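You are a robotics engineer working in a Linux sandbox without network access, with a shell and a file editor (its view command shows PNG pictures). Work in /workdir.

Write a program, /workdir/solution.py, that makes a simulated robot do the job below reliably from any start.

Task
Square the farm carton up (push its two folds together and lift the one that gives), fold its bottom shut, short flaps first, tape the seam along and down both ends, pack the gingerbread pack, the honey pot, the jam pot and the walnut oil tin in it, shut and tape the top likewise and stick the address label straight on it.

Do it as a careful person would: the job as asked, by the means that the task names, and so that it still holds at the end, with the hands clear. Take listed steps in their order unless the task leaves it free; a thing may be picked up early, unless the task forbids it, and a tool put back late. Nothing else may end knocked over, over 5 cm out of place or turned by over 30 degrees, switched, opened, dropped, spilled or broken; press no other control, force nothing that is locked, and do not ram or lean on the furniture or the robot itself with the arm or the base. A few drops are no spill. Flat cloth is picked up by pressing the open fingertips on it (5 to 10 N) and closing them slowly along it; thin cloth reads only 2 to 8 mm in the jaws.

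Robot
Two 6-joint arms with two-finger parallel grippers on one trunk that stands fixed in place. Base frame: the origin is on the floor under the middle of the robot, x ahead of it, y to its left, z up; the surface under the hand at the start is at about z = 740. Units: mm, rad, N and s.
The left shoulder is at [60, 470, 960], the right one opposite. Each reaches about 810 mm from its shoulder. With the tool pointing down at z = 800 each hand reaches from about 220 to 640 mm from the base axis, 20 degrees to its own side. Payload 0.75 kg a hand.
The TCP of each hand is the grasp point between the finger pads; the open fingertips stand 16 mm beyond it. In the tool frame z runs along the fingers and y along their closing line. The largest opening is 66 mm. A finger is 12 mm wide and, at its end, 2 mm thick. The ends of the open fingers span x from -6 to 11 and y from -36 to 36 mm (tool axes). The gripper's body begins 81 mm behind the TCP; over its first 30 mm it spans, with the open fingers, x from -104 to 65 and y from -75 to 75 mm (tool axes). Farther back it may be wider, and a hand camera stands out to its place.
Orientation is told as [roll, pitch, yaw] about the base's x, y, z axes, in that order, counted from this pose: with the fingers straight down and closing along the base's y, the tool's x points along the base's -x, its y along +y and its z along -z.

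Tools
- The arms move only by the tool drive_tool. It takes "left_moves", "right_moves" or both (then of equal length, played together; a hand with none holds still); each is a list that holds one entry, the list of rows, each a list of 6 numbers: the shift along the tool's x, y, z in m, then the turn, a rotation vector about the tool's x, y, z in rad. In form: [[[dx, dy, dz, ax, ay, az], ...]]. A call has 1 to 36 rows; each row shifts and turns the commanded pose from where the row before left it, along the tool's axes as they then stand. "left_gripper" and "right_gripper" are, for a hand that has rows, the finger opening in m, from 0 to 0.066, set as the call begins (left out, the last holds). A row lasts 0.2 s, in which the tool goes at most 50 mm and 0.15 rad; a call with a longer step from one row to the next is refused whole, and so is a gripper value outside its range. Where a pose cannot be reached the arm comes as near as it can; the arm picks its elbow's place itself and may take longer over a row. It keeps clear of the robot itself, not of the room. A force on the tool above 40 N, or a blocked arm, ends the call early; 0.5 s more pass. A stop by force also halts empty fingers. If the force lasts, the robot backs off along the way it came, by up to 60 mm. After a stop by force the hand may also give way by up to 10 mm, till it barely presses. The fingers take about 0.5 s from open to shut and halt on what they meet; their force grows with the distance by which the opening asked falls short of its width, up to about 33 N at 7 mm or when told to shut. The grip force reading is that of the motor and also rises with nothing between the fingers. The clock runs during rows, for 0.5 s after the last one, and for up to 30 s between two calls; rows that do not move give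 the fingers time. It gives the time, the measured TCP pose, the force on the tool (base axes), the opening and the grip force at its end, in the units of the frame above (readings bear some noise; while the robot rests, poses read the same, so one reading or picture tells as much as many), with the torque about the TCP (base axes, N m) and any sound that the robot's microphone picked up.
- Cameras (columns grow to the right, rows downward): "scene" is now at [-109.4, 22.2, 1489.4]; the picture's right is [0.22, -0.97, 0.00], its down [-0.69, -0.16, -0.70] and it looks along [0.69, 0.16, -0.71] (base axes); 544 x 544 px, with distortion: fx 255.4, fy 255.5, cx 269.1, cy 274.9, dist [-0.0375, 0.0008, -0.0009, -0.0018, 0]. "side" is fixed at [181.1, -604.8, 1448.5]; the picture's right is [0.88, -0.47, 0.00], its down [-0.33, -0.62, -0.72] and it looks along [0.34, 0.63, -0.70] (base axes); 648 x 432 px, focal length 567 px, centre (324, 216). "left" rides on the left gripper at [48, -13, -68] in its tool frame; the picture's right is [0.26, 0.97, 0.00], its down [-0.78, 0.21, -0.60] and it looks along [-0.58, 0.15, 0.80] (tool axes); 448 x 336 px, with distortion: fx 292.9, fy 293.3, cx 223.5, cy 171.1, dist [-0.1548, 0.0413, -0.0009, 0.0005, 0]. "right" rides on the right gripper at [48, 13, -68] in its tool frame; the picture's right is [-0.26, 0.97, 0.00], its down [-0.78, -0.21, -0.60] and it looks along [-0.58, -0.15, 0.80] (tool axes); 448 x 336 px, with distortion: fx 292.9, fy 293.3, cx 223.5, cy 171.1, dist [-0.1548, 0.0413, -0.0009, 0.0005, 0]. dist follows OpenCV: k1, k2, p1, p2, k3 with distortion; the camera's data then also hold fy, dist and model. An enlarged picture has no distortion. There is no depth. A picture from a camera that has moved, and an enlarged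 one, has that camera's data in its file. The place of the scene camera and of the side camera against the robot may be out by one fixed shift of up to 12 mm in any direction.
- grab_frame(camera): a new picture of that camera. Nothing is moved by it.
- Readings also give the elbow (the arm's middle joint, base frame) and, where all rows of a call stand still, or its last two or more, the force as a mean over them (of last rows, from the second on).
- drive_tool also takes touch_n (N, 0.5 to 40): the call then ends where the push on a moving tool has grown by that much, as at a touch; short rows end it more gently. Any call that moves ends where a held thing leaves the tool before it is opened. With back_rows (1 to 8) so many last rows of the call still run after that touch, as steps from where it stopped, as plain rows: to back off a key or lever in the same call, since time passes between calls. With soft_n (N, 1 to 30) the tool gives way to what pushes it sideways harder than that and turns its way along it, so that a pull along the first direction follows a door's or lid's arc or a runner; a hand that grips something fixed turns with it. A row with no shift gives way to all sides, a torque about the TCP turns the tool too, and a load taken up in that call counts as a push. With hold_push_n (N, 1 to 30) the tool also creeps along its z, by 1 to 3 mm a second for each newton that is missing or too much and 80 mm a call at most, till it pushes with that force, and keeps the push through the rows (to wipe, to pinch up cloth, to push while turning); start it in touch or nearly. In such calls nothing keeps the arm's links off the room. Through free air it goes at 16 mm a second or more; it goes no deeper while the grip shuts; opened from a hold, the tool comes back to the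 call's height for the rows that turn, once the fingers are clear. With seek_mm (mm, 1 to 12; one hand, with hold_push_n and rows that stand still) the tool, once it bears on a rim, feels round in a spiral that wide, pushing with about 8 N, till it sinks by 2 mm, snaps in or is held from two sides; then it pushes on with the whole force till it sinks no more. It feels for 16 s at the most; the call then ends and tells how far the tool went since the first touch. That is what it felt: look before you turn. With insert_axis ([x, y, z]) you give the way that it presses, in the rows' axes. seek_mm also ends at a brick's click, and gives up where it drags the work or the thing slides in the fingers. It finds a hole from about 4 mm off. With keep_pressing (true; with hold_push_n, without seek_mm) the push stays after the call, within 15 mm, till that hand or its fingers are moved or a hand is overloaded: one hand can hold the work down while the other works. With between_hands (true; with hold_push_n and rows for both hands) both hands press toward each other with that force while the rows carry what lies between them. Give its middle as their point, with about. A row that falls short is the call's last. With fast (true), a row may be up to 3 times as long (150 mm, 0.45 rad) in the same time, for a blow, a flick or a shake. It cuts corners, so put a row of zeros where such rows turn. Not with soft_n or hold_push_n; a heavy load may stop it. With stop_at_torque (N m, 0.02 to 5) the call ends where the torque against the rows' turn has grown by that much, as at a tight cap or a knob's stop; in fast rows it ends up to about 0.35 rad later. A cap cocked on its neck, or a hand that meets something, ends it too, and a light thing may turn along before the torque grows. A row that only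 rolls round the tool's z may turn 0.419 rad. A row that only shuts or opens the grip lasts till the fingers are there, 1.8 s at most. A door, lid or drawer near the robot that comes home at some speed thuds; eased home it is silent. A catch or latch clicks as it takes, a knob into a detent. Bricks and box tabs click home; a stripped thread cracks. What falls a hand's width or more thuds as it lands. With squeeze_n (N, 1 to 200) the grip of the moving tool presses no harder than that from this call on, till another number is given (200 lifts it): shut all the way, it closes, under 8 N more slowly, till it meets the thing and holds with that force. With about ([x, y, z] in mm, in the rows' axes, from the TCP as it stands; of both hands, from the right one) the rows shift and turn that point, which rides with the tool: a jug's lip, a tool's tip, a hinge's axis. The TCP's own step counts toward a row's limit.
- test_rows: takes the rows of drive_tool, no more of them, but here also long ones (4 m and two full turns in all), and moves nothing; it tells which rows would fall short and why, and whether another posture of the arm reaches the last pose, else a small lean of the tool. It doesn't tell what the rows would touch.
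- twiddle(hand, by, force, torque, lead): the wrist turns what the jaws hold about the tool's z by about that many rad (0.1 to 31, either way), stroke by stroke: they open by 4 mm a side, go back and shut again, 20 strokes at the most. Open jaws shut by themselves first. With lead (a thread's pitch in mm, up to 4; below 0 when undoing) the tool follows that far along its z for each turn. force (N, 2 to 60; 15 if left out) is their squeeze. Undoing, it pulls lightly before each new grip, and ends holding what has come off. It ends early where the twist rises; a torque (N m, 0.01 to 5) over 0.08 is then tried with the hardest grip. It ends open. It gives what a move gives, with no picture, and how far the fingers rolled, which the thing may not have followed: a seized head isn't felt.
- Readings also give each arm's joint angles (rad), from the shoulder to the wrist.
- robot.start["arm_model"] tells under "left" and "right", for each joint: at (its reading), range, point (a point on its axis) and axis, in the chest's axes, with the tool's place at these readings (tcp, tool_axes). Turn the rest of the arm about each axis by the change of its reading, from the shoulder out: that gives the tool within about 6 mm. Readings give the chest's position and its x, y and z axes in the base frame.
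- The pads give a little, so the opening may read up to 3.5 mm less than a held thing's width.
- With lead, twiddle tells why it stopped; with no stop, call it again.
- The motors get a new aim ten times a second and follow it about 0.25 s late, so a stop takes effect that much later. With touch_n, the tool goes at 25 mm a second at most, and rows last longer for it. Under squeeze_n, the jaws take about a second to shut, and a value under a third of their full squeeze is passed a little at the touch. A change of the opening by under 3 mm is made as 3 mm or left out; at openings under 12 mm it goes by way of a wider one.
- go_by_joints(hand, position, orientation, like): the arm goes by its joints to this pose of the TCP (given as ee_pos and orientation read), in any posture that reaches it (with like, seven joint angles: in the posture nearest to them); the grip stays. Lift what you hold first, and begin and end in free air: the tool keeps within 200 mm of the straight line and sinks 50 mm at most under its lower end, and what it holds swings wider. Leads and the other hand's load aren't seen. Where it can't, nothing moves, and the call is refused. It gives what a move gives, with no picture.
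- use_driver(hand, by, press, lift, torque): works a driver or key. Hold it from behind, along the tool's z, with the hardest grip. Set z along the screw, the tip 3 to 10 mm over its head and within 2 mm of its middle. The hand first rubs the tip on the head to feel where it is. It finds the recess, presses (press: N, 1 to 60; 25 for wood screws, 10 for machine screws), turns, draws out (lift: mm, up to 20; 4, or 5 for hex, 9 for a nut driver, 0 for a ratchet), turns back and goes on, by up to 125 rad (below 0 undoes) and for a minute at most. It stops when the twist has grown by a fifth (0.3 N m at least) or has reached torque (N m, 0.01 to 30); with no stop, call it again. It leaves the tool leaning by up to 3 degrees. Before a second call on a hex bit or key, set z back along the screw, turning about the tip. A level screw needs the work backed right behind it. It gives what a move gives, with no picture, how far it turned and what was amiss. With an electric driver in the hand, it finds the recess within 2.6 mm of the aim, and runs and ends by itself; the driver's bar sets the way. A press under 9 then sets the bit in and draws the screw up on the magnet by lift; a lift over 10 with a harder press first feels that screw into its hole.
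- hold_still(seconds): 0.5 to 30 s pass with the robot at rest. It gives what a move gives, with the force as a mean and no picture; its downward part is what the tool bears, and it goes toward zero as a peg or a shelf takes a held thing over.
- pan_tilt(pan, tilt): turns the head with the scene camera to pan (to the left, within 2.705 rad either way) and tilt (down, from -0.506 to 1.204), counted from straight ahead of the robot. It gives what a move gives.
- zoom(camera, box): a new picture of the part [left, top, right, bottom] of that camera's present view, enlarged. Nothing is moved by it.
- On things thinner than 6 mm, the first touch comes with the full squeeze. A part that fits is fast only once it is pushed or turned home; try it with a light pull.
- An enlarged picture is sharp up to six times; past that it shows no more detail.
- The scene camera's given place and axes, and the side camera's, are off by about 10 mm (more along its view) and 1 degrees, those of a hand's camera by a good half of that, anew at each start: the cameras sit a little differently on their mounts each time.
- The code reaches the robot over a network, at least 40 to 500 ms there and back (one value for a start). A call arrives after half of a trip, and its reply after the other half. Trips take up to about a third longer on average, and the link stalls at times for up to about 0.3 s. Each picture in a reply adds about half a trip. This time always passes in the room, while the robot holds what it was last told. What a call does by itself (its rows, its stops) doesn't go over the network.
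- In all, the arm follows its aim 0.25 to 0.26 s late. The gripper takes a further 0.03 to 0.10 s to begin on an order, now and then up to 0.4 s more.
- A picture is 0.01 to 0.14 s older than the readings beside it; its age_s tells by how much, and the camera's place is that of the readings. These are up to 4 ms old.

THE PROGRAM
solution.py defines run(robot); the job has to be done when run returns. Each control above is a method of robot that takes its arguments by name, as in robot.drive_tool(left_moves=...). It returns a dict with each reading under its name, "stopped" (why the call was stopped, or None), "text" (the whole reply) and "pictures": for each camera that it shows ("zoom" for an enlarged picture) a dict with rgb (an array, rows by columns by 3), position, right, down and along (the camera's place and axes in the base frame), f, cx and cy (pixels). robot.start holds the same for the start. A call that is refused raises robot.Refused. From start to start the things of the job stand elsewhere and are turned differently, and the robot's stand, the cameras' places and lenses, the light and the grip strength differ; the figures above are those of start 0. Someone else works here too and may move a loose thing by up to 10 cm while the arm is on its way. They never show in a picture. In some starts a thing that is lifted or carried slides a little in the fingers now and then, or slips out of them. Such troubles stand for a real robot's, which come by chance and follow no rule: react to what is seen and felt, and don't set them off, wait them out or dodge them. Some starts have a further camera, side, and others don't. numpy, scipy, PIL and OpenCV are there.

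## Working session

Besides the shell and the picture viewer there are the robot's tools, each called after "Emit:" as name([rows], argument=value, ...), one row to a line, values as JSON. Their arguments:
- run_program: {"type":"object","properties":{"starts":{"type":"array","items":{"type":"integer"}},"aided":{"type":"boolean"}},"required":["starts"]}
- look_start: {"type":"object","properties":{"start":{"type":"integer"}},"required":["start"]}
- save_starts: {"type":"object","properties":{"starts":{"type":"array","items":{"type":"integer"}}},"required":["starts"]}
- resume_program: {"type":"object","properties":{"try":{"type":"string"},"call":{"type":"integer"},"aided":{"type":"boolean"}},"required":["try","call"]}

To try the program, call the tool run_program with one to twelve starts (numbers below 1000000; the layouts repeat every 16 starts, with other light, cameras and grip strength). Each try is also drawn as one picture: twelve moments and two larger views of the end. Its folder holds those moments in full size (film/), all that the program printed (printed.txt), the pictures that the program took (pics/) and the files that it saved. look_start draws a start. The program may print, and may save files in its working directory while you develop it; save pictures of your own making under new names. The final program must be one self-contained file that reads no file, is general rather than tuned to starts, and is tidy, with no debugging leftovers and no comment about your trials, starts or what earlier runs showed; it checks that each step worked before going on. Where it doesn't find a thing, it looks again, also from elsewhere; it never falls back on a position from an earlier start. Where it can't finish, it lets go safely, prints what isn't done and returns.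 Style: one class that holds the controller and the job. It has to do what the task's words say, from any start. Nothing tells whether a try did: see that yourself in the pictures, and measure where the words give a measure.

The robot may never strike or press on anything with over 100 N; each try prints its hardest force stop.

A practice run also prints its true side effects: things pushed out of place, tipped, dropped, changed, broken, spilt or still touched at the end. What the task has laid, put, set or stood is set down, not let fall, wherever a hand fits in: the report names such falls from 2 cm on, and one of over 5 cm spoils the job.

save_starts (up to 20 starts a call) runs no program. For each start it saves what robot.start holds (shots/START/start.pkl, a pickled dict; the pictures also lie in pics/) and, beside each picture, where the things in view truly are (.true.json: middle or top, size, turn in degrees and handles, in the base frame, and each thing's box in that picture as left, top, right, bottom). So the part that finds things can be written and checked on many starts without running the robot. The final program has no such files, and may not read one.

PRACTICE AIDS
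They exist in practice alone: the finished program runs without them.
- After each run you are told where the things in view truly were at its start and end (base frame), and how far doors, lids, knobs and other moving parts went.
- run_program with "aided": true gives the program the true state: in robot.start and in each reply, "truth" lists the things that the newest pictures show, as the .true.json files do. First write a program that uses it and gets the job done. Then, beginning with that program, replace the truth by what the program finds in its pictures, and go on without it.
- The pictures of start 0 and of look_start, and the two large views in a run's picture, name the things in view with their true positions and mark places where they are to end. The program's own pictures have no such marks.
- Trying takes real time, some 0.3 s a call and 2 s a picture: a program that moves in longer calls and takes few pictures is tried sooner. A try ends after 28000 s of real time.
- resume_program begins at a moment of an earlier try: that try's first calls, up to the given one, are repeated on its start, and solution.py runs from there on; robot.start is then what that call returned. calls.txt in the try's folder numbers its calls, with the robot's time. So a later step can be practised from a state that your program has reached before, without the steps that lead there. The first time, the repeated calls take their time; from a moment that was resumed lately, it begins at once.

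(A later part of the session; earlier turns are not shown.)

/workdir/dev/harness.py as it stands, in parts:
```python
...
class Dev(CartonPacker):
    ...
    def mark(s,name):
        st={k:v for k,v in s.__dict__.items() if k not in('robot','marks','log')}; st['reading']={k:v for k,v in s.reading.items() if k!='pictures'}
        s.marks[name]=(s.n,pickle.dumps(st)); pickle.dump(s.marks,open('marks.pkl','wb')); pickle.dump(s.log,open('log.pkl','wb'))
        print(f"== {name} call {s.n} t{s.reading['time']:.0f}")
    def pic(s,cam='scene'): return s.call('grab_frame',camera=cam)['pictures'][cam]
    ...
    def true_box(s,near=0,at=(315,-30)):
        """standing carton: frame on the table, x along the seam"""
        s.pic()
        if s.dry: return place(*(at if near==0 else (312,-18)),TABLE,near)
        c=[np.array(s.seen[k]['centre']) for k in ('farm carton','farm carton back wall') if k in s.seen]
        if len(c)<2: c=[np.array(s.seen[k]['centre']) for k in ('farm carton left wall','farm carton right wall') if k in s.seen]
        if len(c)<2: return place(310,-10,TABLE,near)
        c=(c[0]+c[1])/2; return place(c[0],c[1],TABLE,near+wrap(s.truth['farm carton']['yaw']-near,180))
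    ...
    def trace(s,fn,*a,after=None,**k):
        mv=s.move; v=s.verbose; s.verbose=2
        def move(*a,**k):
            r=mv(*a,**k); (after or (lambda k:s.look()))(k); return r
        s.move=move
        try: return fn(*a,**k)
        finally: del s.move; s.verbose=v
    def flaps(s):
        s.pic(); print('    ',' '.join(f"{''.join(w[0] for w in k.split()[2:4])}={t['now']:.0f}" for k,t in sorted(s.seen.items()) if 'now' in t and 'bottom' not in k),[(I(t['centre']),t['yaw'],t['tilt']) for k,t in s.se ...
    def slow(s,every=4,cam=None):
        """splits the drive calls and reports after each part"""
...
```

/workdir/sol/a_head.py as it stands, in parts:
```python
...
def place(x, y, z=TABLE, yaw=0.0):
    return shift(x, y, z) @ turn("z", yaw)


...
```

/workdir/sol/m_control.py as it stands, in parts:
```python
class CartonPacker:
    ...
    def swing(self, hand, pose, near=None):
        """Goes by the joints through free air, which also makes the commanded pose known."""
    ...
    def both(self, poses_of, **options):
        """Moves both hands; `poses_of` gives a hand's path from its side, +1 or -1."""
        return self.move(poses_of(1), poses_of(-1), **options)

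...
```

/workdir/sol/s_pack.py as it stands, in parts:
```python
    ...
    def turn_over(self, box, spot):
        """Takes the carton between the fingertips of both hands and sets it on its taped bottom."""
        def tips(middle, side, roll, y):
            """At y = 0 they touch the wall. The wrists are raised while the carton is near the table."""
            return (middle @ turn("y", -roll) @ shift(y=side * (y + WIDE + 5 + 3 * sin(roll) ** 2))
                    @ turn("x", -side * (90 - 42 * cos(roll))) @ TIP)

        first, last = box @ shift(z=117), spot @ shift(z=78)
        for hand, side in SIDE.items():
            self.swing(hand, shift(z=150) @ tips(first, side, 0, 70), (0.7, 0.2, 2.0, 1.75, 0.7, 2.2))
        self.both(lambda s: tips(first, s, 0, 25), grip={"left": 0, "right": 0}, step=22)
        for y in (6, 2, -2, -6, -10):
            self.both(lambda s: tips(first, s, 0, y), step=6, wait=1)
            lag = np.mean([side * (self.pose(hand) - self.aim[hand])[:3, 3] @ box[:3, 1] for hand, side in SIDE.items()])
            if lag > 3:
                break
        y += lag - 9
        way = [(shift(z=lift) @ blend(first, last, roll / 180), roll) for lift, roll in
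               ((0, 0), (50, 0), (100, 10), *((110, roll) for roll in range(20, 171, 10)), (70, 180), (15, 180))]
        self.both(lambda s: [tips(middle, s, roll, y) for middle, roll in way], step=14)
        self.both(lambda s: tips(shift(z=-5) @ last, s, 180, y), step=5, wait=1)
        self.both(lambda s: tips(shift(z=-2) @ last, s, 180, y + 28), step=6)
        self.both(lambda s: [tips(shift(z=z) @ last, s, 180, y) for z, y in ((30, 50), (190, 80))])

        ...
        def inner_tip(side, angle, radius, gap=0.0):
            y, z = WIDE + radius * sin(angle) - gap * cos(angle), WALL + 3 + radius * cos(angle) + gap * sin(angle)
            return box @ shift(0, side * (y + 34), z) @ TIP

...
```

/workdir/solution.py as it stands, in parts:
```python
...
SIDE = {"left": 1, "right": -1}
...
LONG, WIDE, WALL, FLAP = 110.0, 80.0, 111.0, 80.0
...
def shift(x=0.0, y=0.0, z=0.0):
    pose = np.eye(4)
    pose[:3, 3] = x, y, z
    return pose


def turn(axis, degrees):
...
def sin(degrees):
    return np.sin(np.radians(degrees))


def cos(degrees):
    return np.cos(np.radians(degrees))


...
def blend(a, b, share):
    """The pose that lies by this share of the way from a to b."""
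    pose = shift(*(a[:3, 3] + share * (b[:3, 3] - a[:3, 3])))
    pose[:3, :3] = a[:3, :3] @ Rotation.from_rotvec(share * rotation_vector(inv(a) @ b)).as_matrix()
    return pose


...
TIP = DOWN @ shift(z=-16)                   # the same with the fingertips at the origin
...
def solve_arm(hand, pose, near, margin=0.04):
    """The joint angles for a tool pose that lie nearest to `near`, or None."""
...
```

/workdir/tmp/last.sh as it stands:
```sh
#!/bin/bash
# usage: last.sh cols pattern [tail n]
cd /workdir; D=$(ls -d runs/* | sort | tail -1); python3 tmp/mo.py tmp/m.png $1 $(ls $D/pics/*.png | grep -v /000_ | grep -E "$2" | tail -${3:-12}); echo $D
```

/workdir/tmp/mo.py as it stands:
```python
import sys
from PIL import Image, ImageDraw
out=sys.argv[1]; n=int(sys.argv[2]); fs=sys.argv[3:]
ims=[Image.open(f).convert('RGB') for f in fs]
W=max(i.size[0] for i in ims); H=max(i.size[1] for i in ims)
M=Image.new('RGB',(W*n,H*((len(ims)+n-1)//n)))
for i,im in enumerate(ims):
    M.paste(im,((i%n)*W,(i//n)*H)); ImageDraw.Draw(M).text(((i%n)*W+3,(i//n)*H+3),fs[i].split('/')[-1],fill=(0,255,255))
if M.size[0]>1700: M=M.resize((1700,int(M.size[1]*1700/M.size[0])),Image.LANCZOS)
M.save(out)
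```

```bash
cd /workdir; cat dev/dry2.py; cat dev/lib.py; cat dev/layouts.py; ls runs | tail -5
```

```text
import sys,re,pickle,os,io,contextlib,runpy,glob,json,traceback
import numpy as np
src=open('/workdir/solution.py').read(); G=runpy.run_path('/workdir/solution.py')
st=pickle.load(open('/workdir/shots/%s/start.pkl'%(sys.argv[1] if len(sys.argv)>1 else 12),'rb'))
st['truth']=[x for f in glob.glob('/workdir/shots/%s/pics/*.true.json'%(sys.argv[1] if len(sys.argv)>1 else 12)) for x in json.load(open(f))['things']]
class Fake:
    start=st
    class Refused(Exception): pass
    def __getattr__(s,name):
        def f(**k):
            r={'stopped':None,'text':'','dry':1}
            if 'camera' in k: r['pictures']={k['camera']:st['pictures'][k['camera']],'zoom':st['pictures'][k['camera']]}
            return r
        return f
os.chdir('/workdir/tmp'); out=io.StringIO()
try:
    with contextlib.redirect_stdout(out): G['run'](Fake())
    print('dry ok')
except Exception as e:
    tb=traceback.extract_tb(e.__traceback__); print('DRY FAIL',repr(e),[f'{t.name}:{t.line[:70]}' for t in tb[1:4]])
m=re.search(r"Dev\(robot,'(\w+)','(\w+)'\)",src)
if m: print('resume',m[1],pickle.load(open(f'/workdir/runs/{m[1]}/marks.pkl','rb'))[m[2]][0])
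import numpy as np, cv2, json, pickle, os, re
from scipy.spatial.transform import Rotation as Rot
np.set_printoptions(precision=3,suppress=True,linewidth=200)
R0=np.diag([-1.,1.,-1.])
A=np.array
def unit(v):
    v=np.asarray(v,float); return v/np.linalg.norm(v)
def rot(axis,deg): return Rot.from_rotvec(unit(axis)*np.radians(deg)).as_matrix()
def rz(d): return rot([0,0,1],d)
def from_rpy(o): return Rot.from_euler('xyz',o).as_matrix()@R0
def to_rpy(R): return Rot.from_matrix(R@R0).as_euler('xyz')
def frame(z,y=None,x=None):
    z=unit(z)
    if y is not None:
        y=np.asarray(y,float); y=unit(y-z*(y@z)); x=np.cross(y,z)
    else:
        x=np.asarray(x,float); x=unit(x-z*(x@z)); y=np.cross(z,x)
    return np.column_stack([x,y,z])
def down(yaw=0): return rz(yaw)@R0
def rv(R): return Rot.from_matrix(R).as_rotvec()
SIDE={'left':1,'right':-1}
UP,FORE,HAND,BEND=305.9,300.,199.8,0.196
LO=A([-3.054,-1.815,0.035,-3.054,-1.8326,-3.054]); HI=A([3.054,1.2217,3.1067,3.054,2.199,3.054])
def _r(ax,a):
    c,s=np.cos(a),np.sin(a)
    return A([[c,0,s],[0,1,0],[-s,0,c]]) if ax=='y' else A([[c,-s,0],[s,c,0],[0,0,1]])
def fk(h,q):
    m=-SIDE[h]; S=A([60,470*SIDE[h],960.])
    R=_r('z',m*q[0]); E=S+R@_r('y',q[1]+BEND)@A([0,0,UP])
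    R=R@_r('y',q[1]+q[2]); W=E+R[:,2]*FORE
    R=R@_r('z',m*q[3])@_r('y',q[4])@_r('z',m*q[5])
    return W+R[:,2]*HAND,R,E,W
def ik(h,p,R):
    """all in-range solutions, elbow up"""
    m=-SIDE[h]; d=np.asarray(p,float)-R[:,2]*HAND-A([60,470*SIDE[h],960.])
    L=np.linalg.norm(d); c=(L*L-UP*UP-FORE*FORE)/(2*UP*FORE)
    if abs(c)>1: return []
    b=np.arccos(c); a=np.arctan2(np.hypot(d[0],d[1]),d[2])-np.arctan2(FORE*np.sin(b),UP+FORE*np.cos(b))
    w=np.arctan2(d[1],d[0]); q2=a-BEND; q3=b+BEND
    M=(_r('z',w)@_r('y',q2+q3)).T@R; out=[]
    for s in (1,-1):
        q5=s*np.arccos(np.clip(M[2,2],-1,1)); q4=np.arctan2(s*M[1,2],s*M[0,2]); q6=np.arctan2(s*M[2,1],-s*M[2,0])
        q=A([m*w,q2,q3,m*q4,q5,m*q6])
        if np.all(q>=LO) and np.all(q<=HI): out.append(q)
    return out
def project(pic,P):
    P=np.atleast_2d(np.asarray(P,float)); d=P-A(pic['position'])
    c=np.stack([d@A(pic['right']),d@A(pic['down']),d@A(pic['along'])],1)
    K=A([[pic['f'],0,pic['cx']],[0,pic.get('fy',pic['f']),pic['cy']],[0,0,1.]])
    return cv2.projectPoints(c,np.zeros(3),np.zeros(3),K,A(pic.get('dist',np.zeros(5)),float))[0][:,0]
def rays(pic,uv):
    K=A([[pic['f'],0,pic['cx']],[0,pic.get('fy',pic['f']),pic['cy']],[0,0,1.]])
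    n=cv2.undistortPoints(np.asarray(uv,float).reshape(-1,1,2),K,A(pic.get('dist',np.zeros(5)),float))[:,0]
    return n[:,:1]*A(pic['right'])+n[:,1:]*A(pic['down'])+A(pic['along'])
def onz(pic,uv,z):
    r=rays(pic,uv); p=A(pic['position']); return p+r*((z-p[2])/r[:,2:3])
def I(v): return '('+','.join(str(int(round(x))) for x in v)+')'
tip=lambda p,R:(A(p,float)-R[:,2]*16,R)
class Dev:
    def __init__(s,robot,src=None,call=0):
        s.robot=robot; s.r={k:v for k,v in robot.start.items() if k!='pictures'}; s.truth={}; s.seen={}; s.n=0; s.log=[]
        if src:
            s.log=[l for l in pickle.load(open(f'/workdir/runs/{src}/log.pkl','rb')) if l[0]<=call]
            s.n=call; assert s.log[-1][0]==call; s.r=dict(s.log[-1][1]); s.cmd=dict(s.log[-1][2])
        else: s.cmd={h:s.pose(h) for h in SIDE}
        s.take(robot.start,count=False)
    def take(s,r,count=True):
        if count: s.n+=1
        s.r={k:v for k,v in s.r.items() if 'reach' not in k}; s.r.update({k:v for k,v in r.items() if k!='pictures'})
        t=r.get('truth')
        if t:
            t=t['things'] if isinstance(t,dict) and 'things' in t else t
            if isinstance(t,dict): t=[x for v in t.values() for x in (v['things'] if isinstance(v,dict) else v)]
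            s.seen={x['name']:x for x in t}; s.truth.update(s.seen)
        return r
    def pose(s,h): return A(s.r[h+'_ee_pos'],float),from_rpy(s.r[h+'_orientation'])
    def q(s,h): return np.delete(A(s.r[h+'_joint angles']),2)
    def force(s,h): return A(s.r[h+'_wrist_force'])
    def rows(s,h,path,n):
        p,R=s.cmd[h]; out=[]
        for (p1,R1),k in zip(path,n):
            w=rv(R.T@R1); pa,Ra=p,R
            for i in range(1,k+1):
                pn=pa+(p1-pa)*i/k; Rn=Ra@Rot.from_rotvec(w*i/k).as_matrix()
                out.append([*(R.T@(pn-p)/1000),*rv(R.T@Rn)]); p,R=pn,Rn
        return [[float(x) for x in r] for r in out]
    def move(s,left=None,right=None,step=40,turn=0.13,grip=None,still=0,quiet=False,**kw):
        paths={}
        for h,x in (('left',left),('right',right)):
            if x is None: continue
            if not isinstance(x,list): x=[x]
            P=[];R=s.cmd[h][1]
            for w in x:
                if isinstance(w,tuple): p,R=w
                else: p=w
                P.append((A(p,float),R))
            paths[h]=P
        m=max(len(P) for P in paths.values())
        for P in paths.values(): P+= [P[-1]]*(m-len(P))
        n=[1]*m
        for h,P in paths.items():
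            p,R=s.cmd[h]
            for i,(p1,R1) in enumerate(P):
                n[i]=max(n[i],int(np.ceil(np.linalg.norm(p1-p)/step-1e-6)),int(np.ceil(np.linalg.norm(rv(R.T@R1))/turn-1e-6))); p,R=p1,R1
        rows={h:s.rows(h,P,n)+[[0.]*6]*still for h,P in paths.items()}
        N=sum(n)+still
        for a in range(0,N,36):
            args={h+'_moves':[r[a:a+36]] for h,r in rows.items()}
            for h,g in (grip or {}).items(): args[h+'_gripper']=g/1000
            r=s.take(s.robot.drive_tool(**args,**kw))
            extra=[l for l in r['text'].split('\n') if not l.startswith(('time','left','right','chest','head','stops so far'))]
            if extra and not r['stopped']: print('   TEXT',extra)
            short=[(k,v) for k,v in r.items() if 'out of reach' in k]
            if short: s.save(); raise RuntimeError(str(short))
            if r['stopped']: break
        for h,P in paths.items():
            if r['stopped'] and 'now the measured' in r['stopped']: s.cmd[h]=s.pose(h)
            elif r['stopped']:
                m=re.search(r'row (\d+)',r['stopped']); k=a+(int(m[1]) if m else len(rows[h][a:a+36])); p,R=s.cmd[h]; tr=[(p,R)]
                for w in rows[h][:k]:
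                    p=p+R@A(w[:3])*1000; R=R@Rot.from_rotvec(w[3:]).as_matrix(); tr.append((p,R))
                e=tr[-1][0]-tr[-2][0]
                if np.linalg.norm(e)>1e-6: e=unit(e); p=p+e*((s.pose(h)[0]-p)@e)
                s.cmd[h]=(p,R)
            else: s.cmd[h]=P[-1]
            if not quiet: s.show(h)
        s.save()
        if r['stopped']: print('   STOPPED',r['stopped'][:150])
        return r
    def show(s,h,goal=None):
        p,R=s.pose(h); g=goal or s.cmd[h]
        print(f"#{s.n} t{s.r['time']:.0f} {h[0]} p{I(p)} e{I(p-g[0])} er{I(np.degrees(rv(R@g[1].T)))} F{I(s.force(h))} w{s.r[h+'_width']}"+(f" q{np.round(s.q(h),1).tolist()}" if getattr(s,'verbose',0) else ''))
    def joints(s,h,p,R,like=None):
        kw={} if like is None else {'like':[float(x) for x in np.insert(like,2,0)]}
        r=s.take(s.robot.go_by_joints(hand=h,position=[float(x) for x in p],orientation=[float(x) for x in to_rpy(R)],**kw))
        s.cmd[h]=(A(p,float),R); s.show(h); s.save()
        if r['stopped']: print('   STOPPED',r['stopped']); s.cmd[h]=s.pose(h)
    def grip(s,h,w,**kw): return s.move(**{h:s.cmd[h]},grip={h:w},**kw)
    def pic(s,cam):
        r=s.take(s.robot.grab_frame(camera=cam)); s.save(); return r['pictures'][cam]
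    def zoom(s,cam,box):
        r=s.take(s.robot.zoom(camera=cam,box=[int(b) for b in box])); s.save(); return r['pictures']['zoom']
    def save(s):
        s.log.append((s.n,{k:v for k,v in s.r.items() if k not in('text',)},dict(s.cmd)))  # truth.pkl: kept in s.r['truth']
        pickle.dump(s.log,open('log.pkl','wb'))
    def head(s,pan,tilt):
        s.take(s.robot.pan_tilt(pan=pan,tilt=tilt)); s.save()
    def gun(s):
        t=s.seen.get('red tape gun'); print('    gun',t and (t['centre'],t['yaw'],t['tilt'],t['foot_top_z'],t.get('handles')),[(k,v) for k,v in s.seen.items() if 'tape' in k and 'gun' not in k])
    def angles(s):
        t=s.seen.get('farm carton')
        print('   ',' '.join(f"{''.join(w[0] for w in k.split()[2:4])}={t['now']}" for k,t in sorted(s.seen.items()) if 'now' in t),t and (t.get('centre'),t.get('yaw'),t.get('tilt')))
    def zoomat(s,cam,P,mag=5):
        pic=s.pics[cam] if cam in getattr(s,'pics',{}) and cam in('side',) else None
        if pic is None: pic=s.pic(cam)
        H,W=pic['rgb'].shape[:2]; u,v=project(pic,P)[0]; w,h=W/mag/2,H/mag/2
        u=np.clip(u,w,W-w); v=np.clip(v,h,H-h)
        return s.zoom(cam,[u-w,v-h,u+w,v+h])
    def settle(s,h,p,R=None,n=1):
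        for i in range(n):
            pm,Rm=s.pose(h); pc,Rc=s.cmd[h]
            s.move(**{h:(pc+p-pm,Rc if R is None else R@Rm.T@Rc)},still=1)
def lookat(h,target,along,dist,xhint):
    c=A([48,13*-SIDE[h],-68.]); al=unit([-0.58,0.15*SIDE[h],0.8])
    F=frame(along,x=xhint); T=frame(al,x=[1,0,0]); R=F@T.T
    return A(target)-unit(along)*dist-R@c,R
def gunframe(al,yaw=0):
    a=np.radians(al); u=A([np.cos(a),0,-np.sin(a)]); v=A([np.sin(a),0,np.cos(a)])
    return rz(yaw)@np.column_stack([u,v,np.cross(u,v)])
def guntool(roller,G,gam=39,gu=-55):
    g=np.radians(gam); u,v,w=G.T
    R=frame(np.sin(g)*u-np.cos(g)*w,y=v)
    return A(roller)+G@A([gu-141,33,0]),R
def palm(h,beta,phi,C=np.eye(3)):
    """tool pressing on a side wall, beta down from the y axis, swung phi about it"""
    s=SIDE[h]; b=np.radians(beta)
    return C@rot([0,1,0],-phi)@frame([0,-s*np.cos(b),-np.sin(b)],x=[0,0,-1])
def boxframe(d):
    """bottom-up carton: centre of the closed face, rotation"""
    s=d.seen; a,b=A(s['farm carton']['centre']),A(s['farm carton back wall']['centre'])
    c=(a+b)/2; return A([c[0],c[1],928.]),rz(s['farm carton']['yaw']+90)
def rollertruth(d):
    """roller centre and alpha from the truth, gun upright and travelling along -x"""
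    t=d.seen.get('red tape gun')
    if not t: return None
    c=A(t['centre']); h=A(t['handles'][0])-c
    al=np.degrees(np.arctan2(h[2],-h[0])+np.arctan2(17,93)); G=gunframe(al)
    p=c+G@A([141,-50,0]); p[1]=c[1]-h[1]*141/93
    print('    roller',I(p),'al',round(al),'side',h[1]); return p
import json,glob
def truth(n):
    T={}
    for f in glob.glob(f'/workdir/shots/{n}/pics/000_*.true.json'):
        t=json.load(open(f)); t=t['things'] if isinstance(t,dict) else t
        for x in t: T[x['name']]=x
    return T
if __name__=='__main__':
    names=['farm carton','gingerbread pack','walnut oil tin','honey pot','jam pot','label feeder','red tape gun']
    print(names, [k for k in truth(8) if 'carton' not in k])
    for n in range(16):
        T=truth(n); s=f'{n:2d} '
        for k in names+[k for k in T if 'leaf' in k or 'book' in k or 'poster' in k]:
            t=T.get(k); s+=('%4d,%4d,%4d|'%(t['centre'][0],t['centre'][1],t['yaw']) if t else ' '*14+'|')
        print(s)
066_start12
067_start12
068_start12
069_start12
070_start12
```

```bash
cd /workdir; sed -i 's/middle @ turn("y", -roll) @ shift(y=side/middle @ turn("y", roll) @ shift(y=side/; s/(0.7, 0.2, 2.0, 1.75, 0.7, 2.2)/(0.7, 0.3, 2.1, 1.45, 0.6, -0.5)/' sol/s_pack.py
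dev/b 12 <<'E'
def run(robot):
    d=Dev(robot,'064_start12','bottom'); d.slow(9,'side')
    d.turn_over(d.true_box(),place(315,-30)); del d.call
    d.flaps(); d.mark('over'); d.pic('side')
    d.trace(d.splay_long_flaps,d.true_box(),after=lambda k:d.flaps()); d.mark('splayed'); d.pic('side')
E
```

```text
DRY FAIL Failed("the left hand can't reach [315. 137. 965.]") ['run:d.turn_over(d.true_box(),place(315,-30)); del d.call', 'turn_over:self.both(lambda s: [tips(shift(z=z) @ last, s, 180, y) for z, y in ((', 'both:return self.move(poses_of(1), poses_of(-1), **options)']
resume 064_start12 154
```

```bash
cd /workdir; cat > tmp/t4.py <<'E'
import runpy, numpy as np
G=runpy.run_path('/workdir/solution.py'); globals().update(G)
def tips(middle, side, roll, y):
    return (middle @ turn("y", roll) @ shift(y=side * (y + WIDE + 5 + 3 * sin(roll) ** 2)) @ turn("x", -side * (90 - 42 * cos(roll))) @ TIP)
first,last=place(321,-35)@shift(z=117),place(315,-30)@shift(z=78)
for h,s in SIDE.items():
    q=np.array((0.7, 0.3, 2.1, 1.45, 0.6, -0.5))
    for lift,roll,y in [(150,0,70),(0,0,-9),(100,10,-9),(110,45,-9),(110,90,-9),(110,135,-9),(110,170,-9),(70,180,-9),(0,180,-9),(0,180,20),(30,180,50),(80,180,50),(120,180,60),(190,180,80)]:
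        P=tips(shift(z=lift)@blend(first,last,roll/180),s,roll,y); q1=solve_arm(h,P,q)
        print(h,lift,roll,y,P[:3,3].round(),P[:3,2].round(2),q1)
        if q1 is not None:q=q1
E
python3 tmp/t4.py
```

```text
left 150 0 70 [ 321.  132. 1018.] [ 0.   -0.74 -0.67] [ 0.63 -0.05  2.    0.92  0.86  0.12]
left 0 0 -9 [321.  53. 868.] [ 0.   -0.74 -0.67] [ 0.8   0.38  2.    1.41  0.55 -0.39]
left 100 10 -9 [323.  53. 965.] [-0.11 -0.75 -0.65] [0.75 0.23 1.84 1.04 0.81 0.18]
left 110 45 -9 [325.  58. 963.] [-0.35 -0.87 -0.35] [0.62 0.4  1.82 1.41 1.18 0.29]
left 110 90 -9 [318.  62. 948.] [-0. -1. -0.] [0.68 0.44 2.18 2.18 1.25 0.42]
left 110 135 -9 [311.  60. 943.] [ 0.35 -0.87 -0.35] [0.92 0.17 2.29 2.66 0.57 1.03]
left 110 170 -9 [313.  58. 941.] [ 0.11 -0.75 -0.65] [0.85 0.16 2.04 1.22 0.45 2.91]
left 70 180 -9 [315.  58. 899.] [ 0.   -0.74 -0.67] [0.8  0.29 2.01 1.29 0.57 2.89]
left 0 180 -9 [315.  58. 829.] [ 0.   -0.74 -0.67] [0.8  0.46 2.04 1.62 0.54 2.51]
left 0 180 20 [315.  87. 829.] [ 0.   -0.74 -0.67] [0.74 0.42 2.12 1.64 0.58 2.43]
left 30 180 50 [315. 117. 859.] [ 0.   -0.74 -0.67] [0.68 0.29 2.19 1.5  0.62 2.53]
left 80 180 50 [315. 117. 909.] [ 0.   -0.74 -0.67] [0.68 0.16 2.16 1.28 0.65 2.81]
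left 120 180 60 [315. 127. 949.] [ 0.   -0.74 -0.67] [0.65 0.06 2.13 1.12 0.71 2.99]
left 190 180 80 [ 315.  147. 1019.] [ 0.   -0.74 -0.67] [ 0.6  -0.1   2.05 -2.22 -0.88  0.1 ]
right 150 0 70 [ 321. -202. 1018.] [ 0.    0.74 -0.67] [ 0.43 -0.16  2.13  0.93  1.   -0.03]
right 0 0 -9 [ 321. -123.  868.] [ 0.    0.74 -0.67] [ 0.65  0.27  2.18  1.44  0.64 -0.56]
right 100 10 -9 [ 323. -123.  965.] [-0.11  0.75 -0.65] [0.6  0.11 2.01 1.06 0.9  0.03]
right 110 45 -9 [ 325. -125.  963.] [-0.35  0.87 -0.35] [0.47 0.31 1.97 1.35 1.28 0.2 ]
right 110 90 -9 [ 318. -128.  948.] [-0.  1. -0.] [0.51 0.37 2.32 2.03 1.36 0.4 ]
right 110 135 -9 [ 311. -123.  943.] [ 0.35  0.87 -0.35] [0.77 0.05 2.46 2.47 0.67 1.11]
right 110 170 -9 [ 313. -118.  941.] [ 0.11  0.75 -0.65] [0.72 0.04 2.2  1.28 0.54 2.75]
right 70 180 -9 [ 315. -118.  899.] [ 0.    0.74 -0.67] [0.67 0.18 2.17 1.32 0.64 2.75]
right 0 180 -9 [ 315. -118.  829.] [ 0.    0.74 -0.67] [0.67 0.38 2.2  1.63 0.62 2.37]
right 0 180 20 [ 315. -147.  829.] [ 0.    0.74 -0.67] [0.6  0.35 2.27 1.61 0.66 2.31]
right 30 180 50 [ 315. -177.  859.] [ 0.    0.74 -0.67] [0.52 0.22 2.32 1.45 0.71 2.43]
right 80 180 50 [ 315. -177.  909.] [ 0.    0.74 -0.67] [0.52 0.07 2.28 1.25 0.75 2.7 ]
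right 120 180 60 [ 315. -187.  949.] [ 0.    0.74 -0.67] [ 0.49 -0.04  2.25  1.11  0.82  2.87]
right 190 180 80 [ 315. -207. 1019.] [ 0.    0.74 -0.67] [ 0.42 -0.19  2.15 -2.21 -1.01 -0.03]
```

```bash
cd /workdir; sed -i 's/for z, y in ((30, 50), (190, 80))/for z, y in ((30, 60), (100, 150))/' sol/s_pack.py
python3 - <<'E'
import re
s=open('/workdir/sol/s_pack.py').read()
s=s.replace("""        for hand, side in SIDE.items():
            self.swing(hand, inner_tip(side, 0, 150, 14), (0.8, 0, 1.5, 0, 1.4, 0.8))
""","""        for hand, side in SIDE.items():
            self.swing(hand, shift(y=side * 130) @ inner_tip(side, 0, 150, 14), (0.8, 0, 1.5, 0, 1.4, 0.8))
        self.both(lambda s: inner_tip(s, 0, 125, 14), grip={"left": 66, "right": 66})
""")
open('/workdir/sol/s_pack.py','w').write(s)
E
dev/b 12 <<'E'
def run(robot):
    d=Dev(robot,'064_start12','bottom'); d.slow(9,'side')
    d.turn_over(d.true_box(),place(315,-30)); del d.call
    d.flaps(); d.mark('over'); d.pic('side')
    d.trace(d.splay_long_flaps,d.true_box(),after=lambda k:d.flaps()); d.mark('splayed'); d.pic('side')
E
```

```text
dry ok
resume 064_start12 154
```

Emit:
resume_program(try="064_start12", call=154, aided=true)

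```text
start 12: the program crashed; ended at 352 s after 36 calls; force stops 0; side effects: none; picture: runs/071_start12/film.png
truly, at the start (base frame, mm): farm carton middle [400.0, -40.0, 742.0], turned -90.0 degrees; gingerbread pack middle [360.0, 322.0, 761.0], turned -69.0 degrees; farm carton inside top [350.0, -40.0, 823.0], turned -90.0 degrees; honey pot middle [310.0, -380.0, 769.0], turned -90.0 degrees; jam pot middle [384.0, -382.0, 769.0], turned -62.0 degrees; walnut oil tin middle [252.0, 181.0, 774.0], turned 102.0 degrees; address label middle [498.0, 200.0, 815.0], turned -90.0 degrees; label feeder middle [531.0, 200.0, 777.0], turned -90.0 degrees; farm carton left wall middle [400.0, -10.0, 748.0], turned to 2.0 degrees (shut 90.0, open 0.0); farm carton left bottom flap middle [308.0, -10.0, 748.0], turned to 0.0 degrees (shut 90.0, open 0.0); farm carton left top flap middle [492.0, -10.0, 748.0], turned to 0.0 degrees (shut 90.0, open 0.0); farm carton front bottom flap middle [304.0, -40.0, 742.0], turned to 0.0 degrees (shut 90.0, open 0.0); farm carton front top flap middle [496.0, -40.0, 742.0], turned to 0.0 degrees (shut 90.0, open 0.0); farm carton back bottom flap middle [304.0, -200.0, 751.0], turned to 0.0 degrees (shut 90.0, open 0.0); farm carton back wall middle [400.0, -200.0, 751.0], turned to 178.0 degrees (shut 90.0, open 0.0); farm carton back top flap middle [496.0, -200.0, 751.0], turned to 0.0 degrees (shut 90.0, open 0.0)
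truly, at the end (base frame, mm): farm carton middle [457.0, -106.0, 853.0], turned 80.0 degrees; gingerbread pack middle [360.0, 322.0, 761.0], turned -69.0 degrees; farm carton inside top [520.0, -34.0, 857.0], turned 80.0 degrees; honey pot middle [310.0, -380.0, 769.0], turned -90.0 degrees; jam pot middle [559.0, -379.0, 769.0], turned -63.0 degrees; walnut oil tin middle [252.0, 181.0, 774.0], turned 102.0 degrees; address label middle [498.0, 200.0, 815.0], turned -90.0 degrees; farm carton left top flap middle [379.0, -14.0, 965.0], turned to 0.1 degrees (shut 90.0, open 0.0); farm carton back top flap middle [390.0, 72.0, 854.0], turned to -0.1 degrees (shut 90.0, open 0.0); farm carton left wall middle [470.0, -30.0, 965.0], turned to 87.6 degrees (shut 90.0, open 0.0); farm carton front top flap middle [362.0, -89.0, 853.0], turned to 0.6 degrees (shut 90.0, open 0.0); farm carton back wall middle [485.0, 55.0, 854.0], turned to 92.4 degrees (shut 90.0, open 0.0); farm carton left bottom flap middle [521.0, -38.0, 925.0], turned to 89.8 degrees (shut 90.0, open 0.0); farm carton back bottom flap middle [533.0, 6.0, 852.0], turned to 90.1 degrees (shut 90.0, open 0.0); farm carton front bottom flap middle [519.0, -75.0, 855.0], turned to 90.1 degrees (shut 90.0, open 0.0); label feeder middle [531.0, 200.0, 777.0], turned -90.0 degrees
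truly, parts that move: farm carton left wall turns from 90 (shut) to 0 (open) degrees: 2 at the start, 2 to 87.6 on the way, 87.6 at the end; farm carton left bottom flap turns from 90 (shut) to 0 (open) degrees: 0 at the start, 0 to 90 on the way, 89.8 at the end; farm carton left top flap turns from 90 (shut) to 0 (open) degrees: 0 at the start, 0 to 0.1 on the way, 0.1 at the end; farm carton front bottom flap turns from 90 (shut) to 0 (open) degrees: 0 at the start, 0 to 90.2 on the way, 90.1 at the end; farm carton front top flap turns from 90 (shut) to 0 (open) degrees: 0 at the start, 0 to 5.9 on the way, 0.6 at the end; farm carton back bottom flap turns from 90 (shut) to 0 (open) degrees: 0 at the start, 0 to 90.3 on the way, 90.1 at the end; farm carton back wall turns from 90 (shut) to 0 (open) degrees: 178 at the start, 92.4 to 178 on the way, 92.4 at the end; farm carton back top flap turns from 90 (shut) to 0 (open) degrees: 0 at the start, -0.7 to 9.8 on the way, -0.1 at the end
   163 (326,62,960)(0,7,-7) (328,-131,962)(-1,-8,-8)     bt=-0 bw=92 lt=0 lw=88 rw=88 [('(326,-116,972)', 0.0, 91)]
   166 (327,64,959)(2,1,3) (327,-130,958)(0,0,3)     bt=5 bw=92 ft=2 lt=0 lw=88 rt=1 [('(411,-127,857)', 142.0, 88)]
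   169 (319,65,946)(8,-2,-8) (320,-130,947)(6,-2,-5)     bt=8 bw=92 ft=5 lt=0 lw=88 rt=1 [('(414,-123,855)', 121.0, 88)]
   172 (312,65,941)(7,-2,-8) (314,-128,944)(5,0,-6)     bt=10 bw=92 ft=6 lt=0 lw=88 rt=1 [('(421,-120,854)', 93.0, 88)]
   175 (312,60,943)(1,0,-5) (312,-121,943)(2,0,-6)     bt=-0 bw=92 ft=1 lt=0 lw=88 rt=1 [('(457,-106,853)', 80.0, 88)]
   178 (317,60,871)(1,-1,3) (316,-121,870)(1,0,3)     bt=-0 bw=92 ft=1 lt=0 lw=88 rt=1 rw=88 [('(457,-106,853)', 80.0, 88)]
   181 (316,61,843)(1,-2,4) (315,-122,841)(-2,-2,2)     bt=-0 bw=92 ft=1 lt=0 lw=88 rt=1 rw=88 [('(457,-106,853)', 80.0, 88)]
     bt=-0 bw=92 ft=1 lt=0 lw=88 rt=1 [('(457,-106,853)', 80.0, 88)]
== over call 187 t349
Traceback (most recent call last):
  File "solution.py", line 648, in run
    d.trace(d.splay_long_flaps,d.true_box(),after=lambda k:d.flaps()); d.mark('splayed'); d.pic('side')
    ~~~~~~~^^^^^^^^^^^^^^^^^^^^^^^^^^^^^^^^^^^^^^^^^^^^^^^^^^^^^^^^^^
  File "solution.py", line 626, in trace
    try: return fn(*a,**k)
                ~~^^^^^^^^
  File "solution.py", line 532, in splay_long_flaps
    self.swing(hand, shift(y=side * 130) @ inner_tip(side, 0, 150, 14), (0.8, 0, 1.5, 0, 1.4, 0.8))
    ~~~~~~~~~~^^^^^^^^^^^^^^^^^^^^^^^^^^^^^^^^^^^^^^^^^^^^^^^^^^^^^^^^^^^^^^^^^^^^^^^^^^^^^^^^^^^^^
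  File "solution.py", line 184, in swing
    raise Failed(f"the {hand} hand can't reach a pose")
<run_path>.Failed: the right hand can't reach a pose
```

```bash
cd /workdir; tmp/last.sh 3 'side' 9; grep -n "" runs/071_start12/printed.txt | head -12; sed -n '155,166p' runs/071_start12/calls.txt | cut -c1-150
```

```text
runs/071_start12
1:   163 (326,62,960)(0,7,-7) (328,-131,962)(-1,-8,-8)     bt=-0 bw=92 lt=0 lw=88 rw=88 [('(326,-116,972)', 0.0, 91)]
2:   166 (327,64,959)(2,1,3) (327,-130,958)(0,0,3)     bt=5 bw=92 ft=2 lt=0 lw=88 rt=1 [('(411,-127,857)', 142.0, 88)]
3:   169 (319,65,946)(8,-2,-8) (320,-130,947)(6,-2,-5)     bt=8 bw=92 ft=5 lt=0 lw=88 rt=1 [('(414,-123,855)', 121.0, 88)]
4:   172 (312,65,941)(7,-2,-8) (314,-128,944)(5,0,-6)     bt=10 bw=92 ft=6 lt=0 lw=88 rt=1 [('(421,-120,854)', 93.0, 88)]
5:   175 (312,60,943)(1,0,-5) (312,-121,943)(2,0,-6)     bt=-0 bw=92 ft=1 lt=0 lw=88 rt=1 [('(457,-106,853)', 80.0, 88)]
6:   178 (317,60,871)(1,-1,3) (316,-121,870)(1,0,3)     bt=-0 bw=92 ft=1 lt=0 lw=88 rt=1 rw=88 [('(457,-106,853)', 80.0, 88)]
7:   181 (316,61,843)(1,-2,4) (315,-122,841)(-2,-2,2)     bt=-0 bw=92 ft=1 lt=0 lw=88 rt=1 rw=88 [('(457,-106,853)', 80.0, 88)]
8:     bt=-0 bw=92 ft=1 lt=0 lw=88 rt=1 [('(457,-106,853)', 80.0, 88)]
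9:== over call 187 t349
10:Traceback (most recent call last):
11:  File "<frozen runpy>", line 203, in _run_module_as_main
12:  File "<frozen runpy>", line 88, in _run_code
155 313.1 s grab_frame
156 314.4 s go_by_joints
157 316.2 s go_by_joints
158 318.4 s drive_tool
159 320.1 s drive_tool
160 321.2 s drive_tool
161 322.3 s drive_tool
162 323.4 s drive_tool
163 326.1 s drive_tool
164 326.3 s grab_frame
165 326.6 s grab_frame
166 329.2 s drive_tool
```

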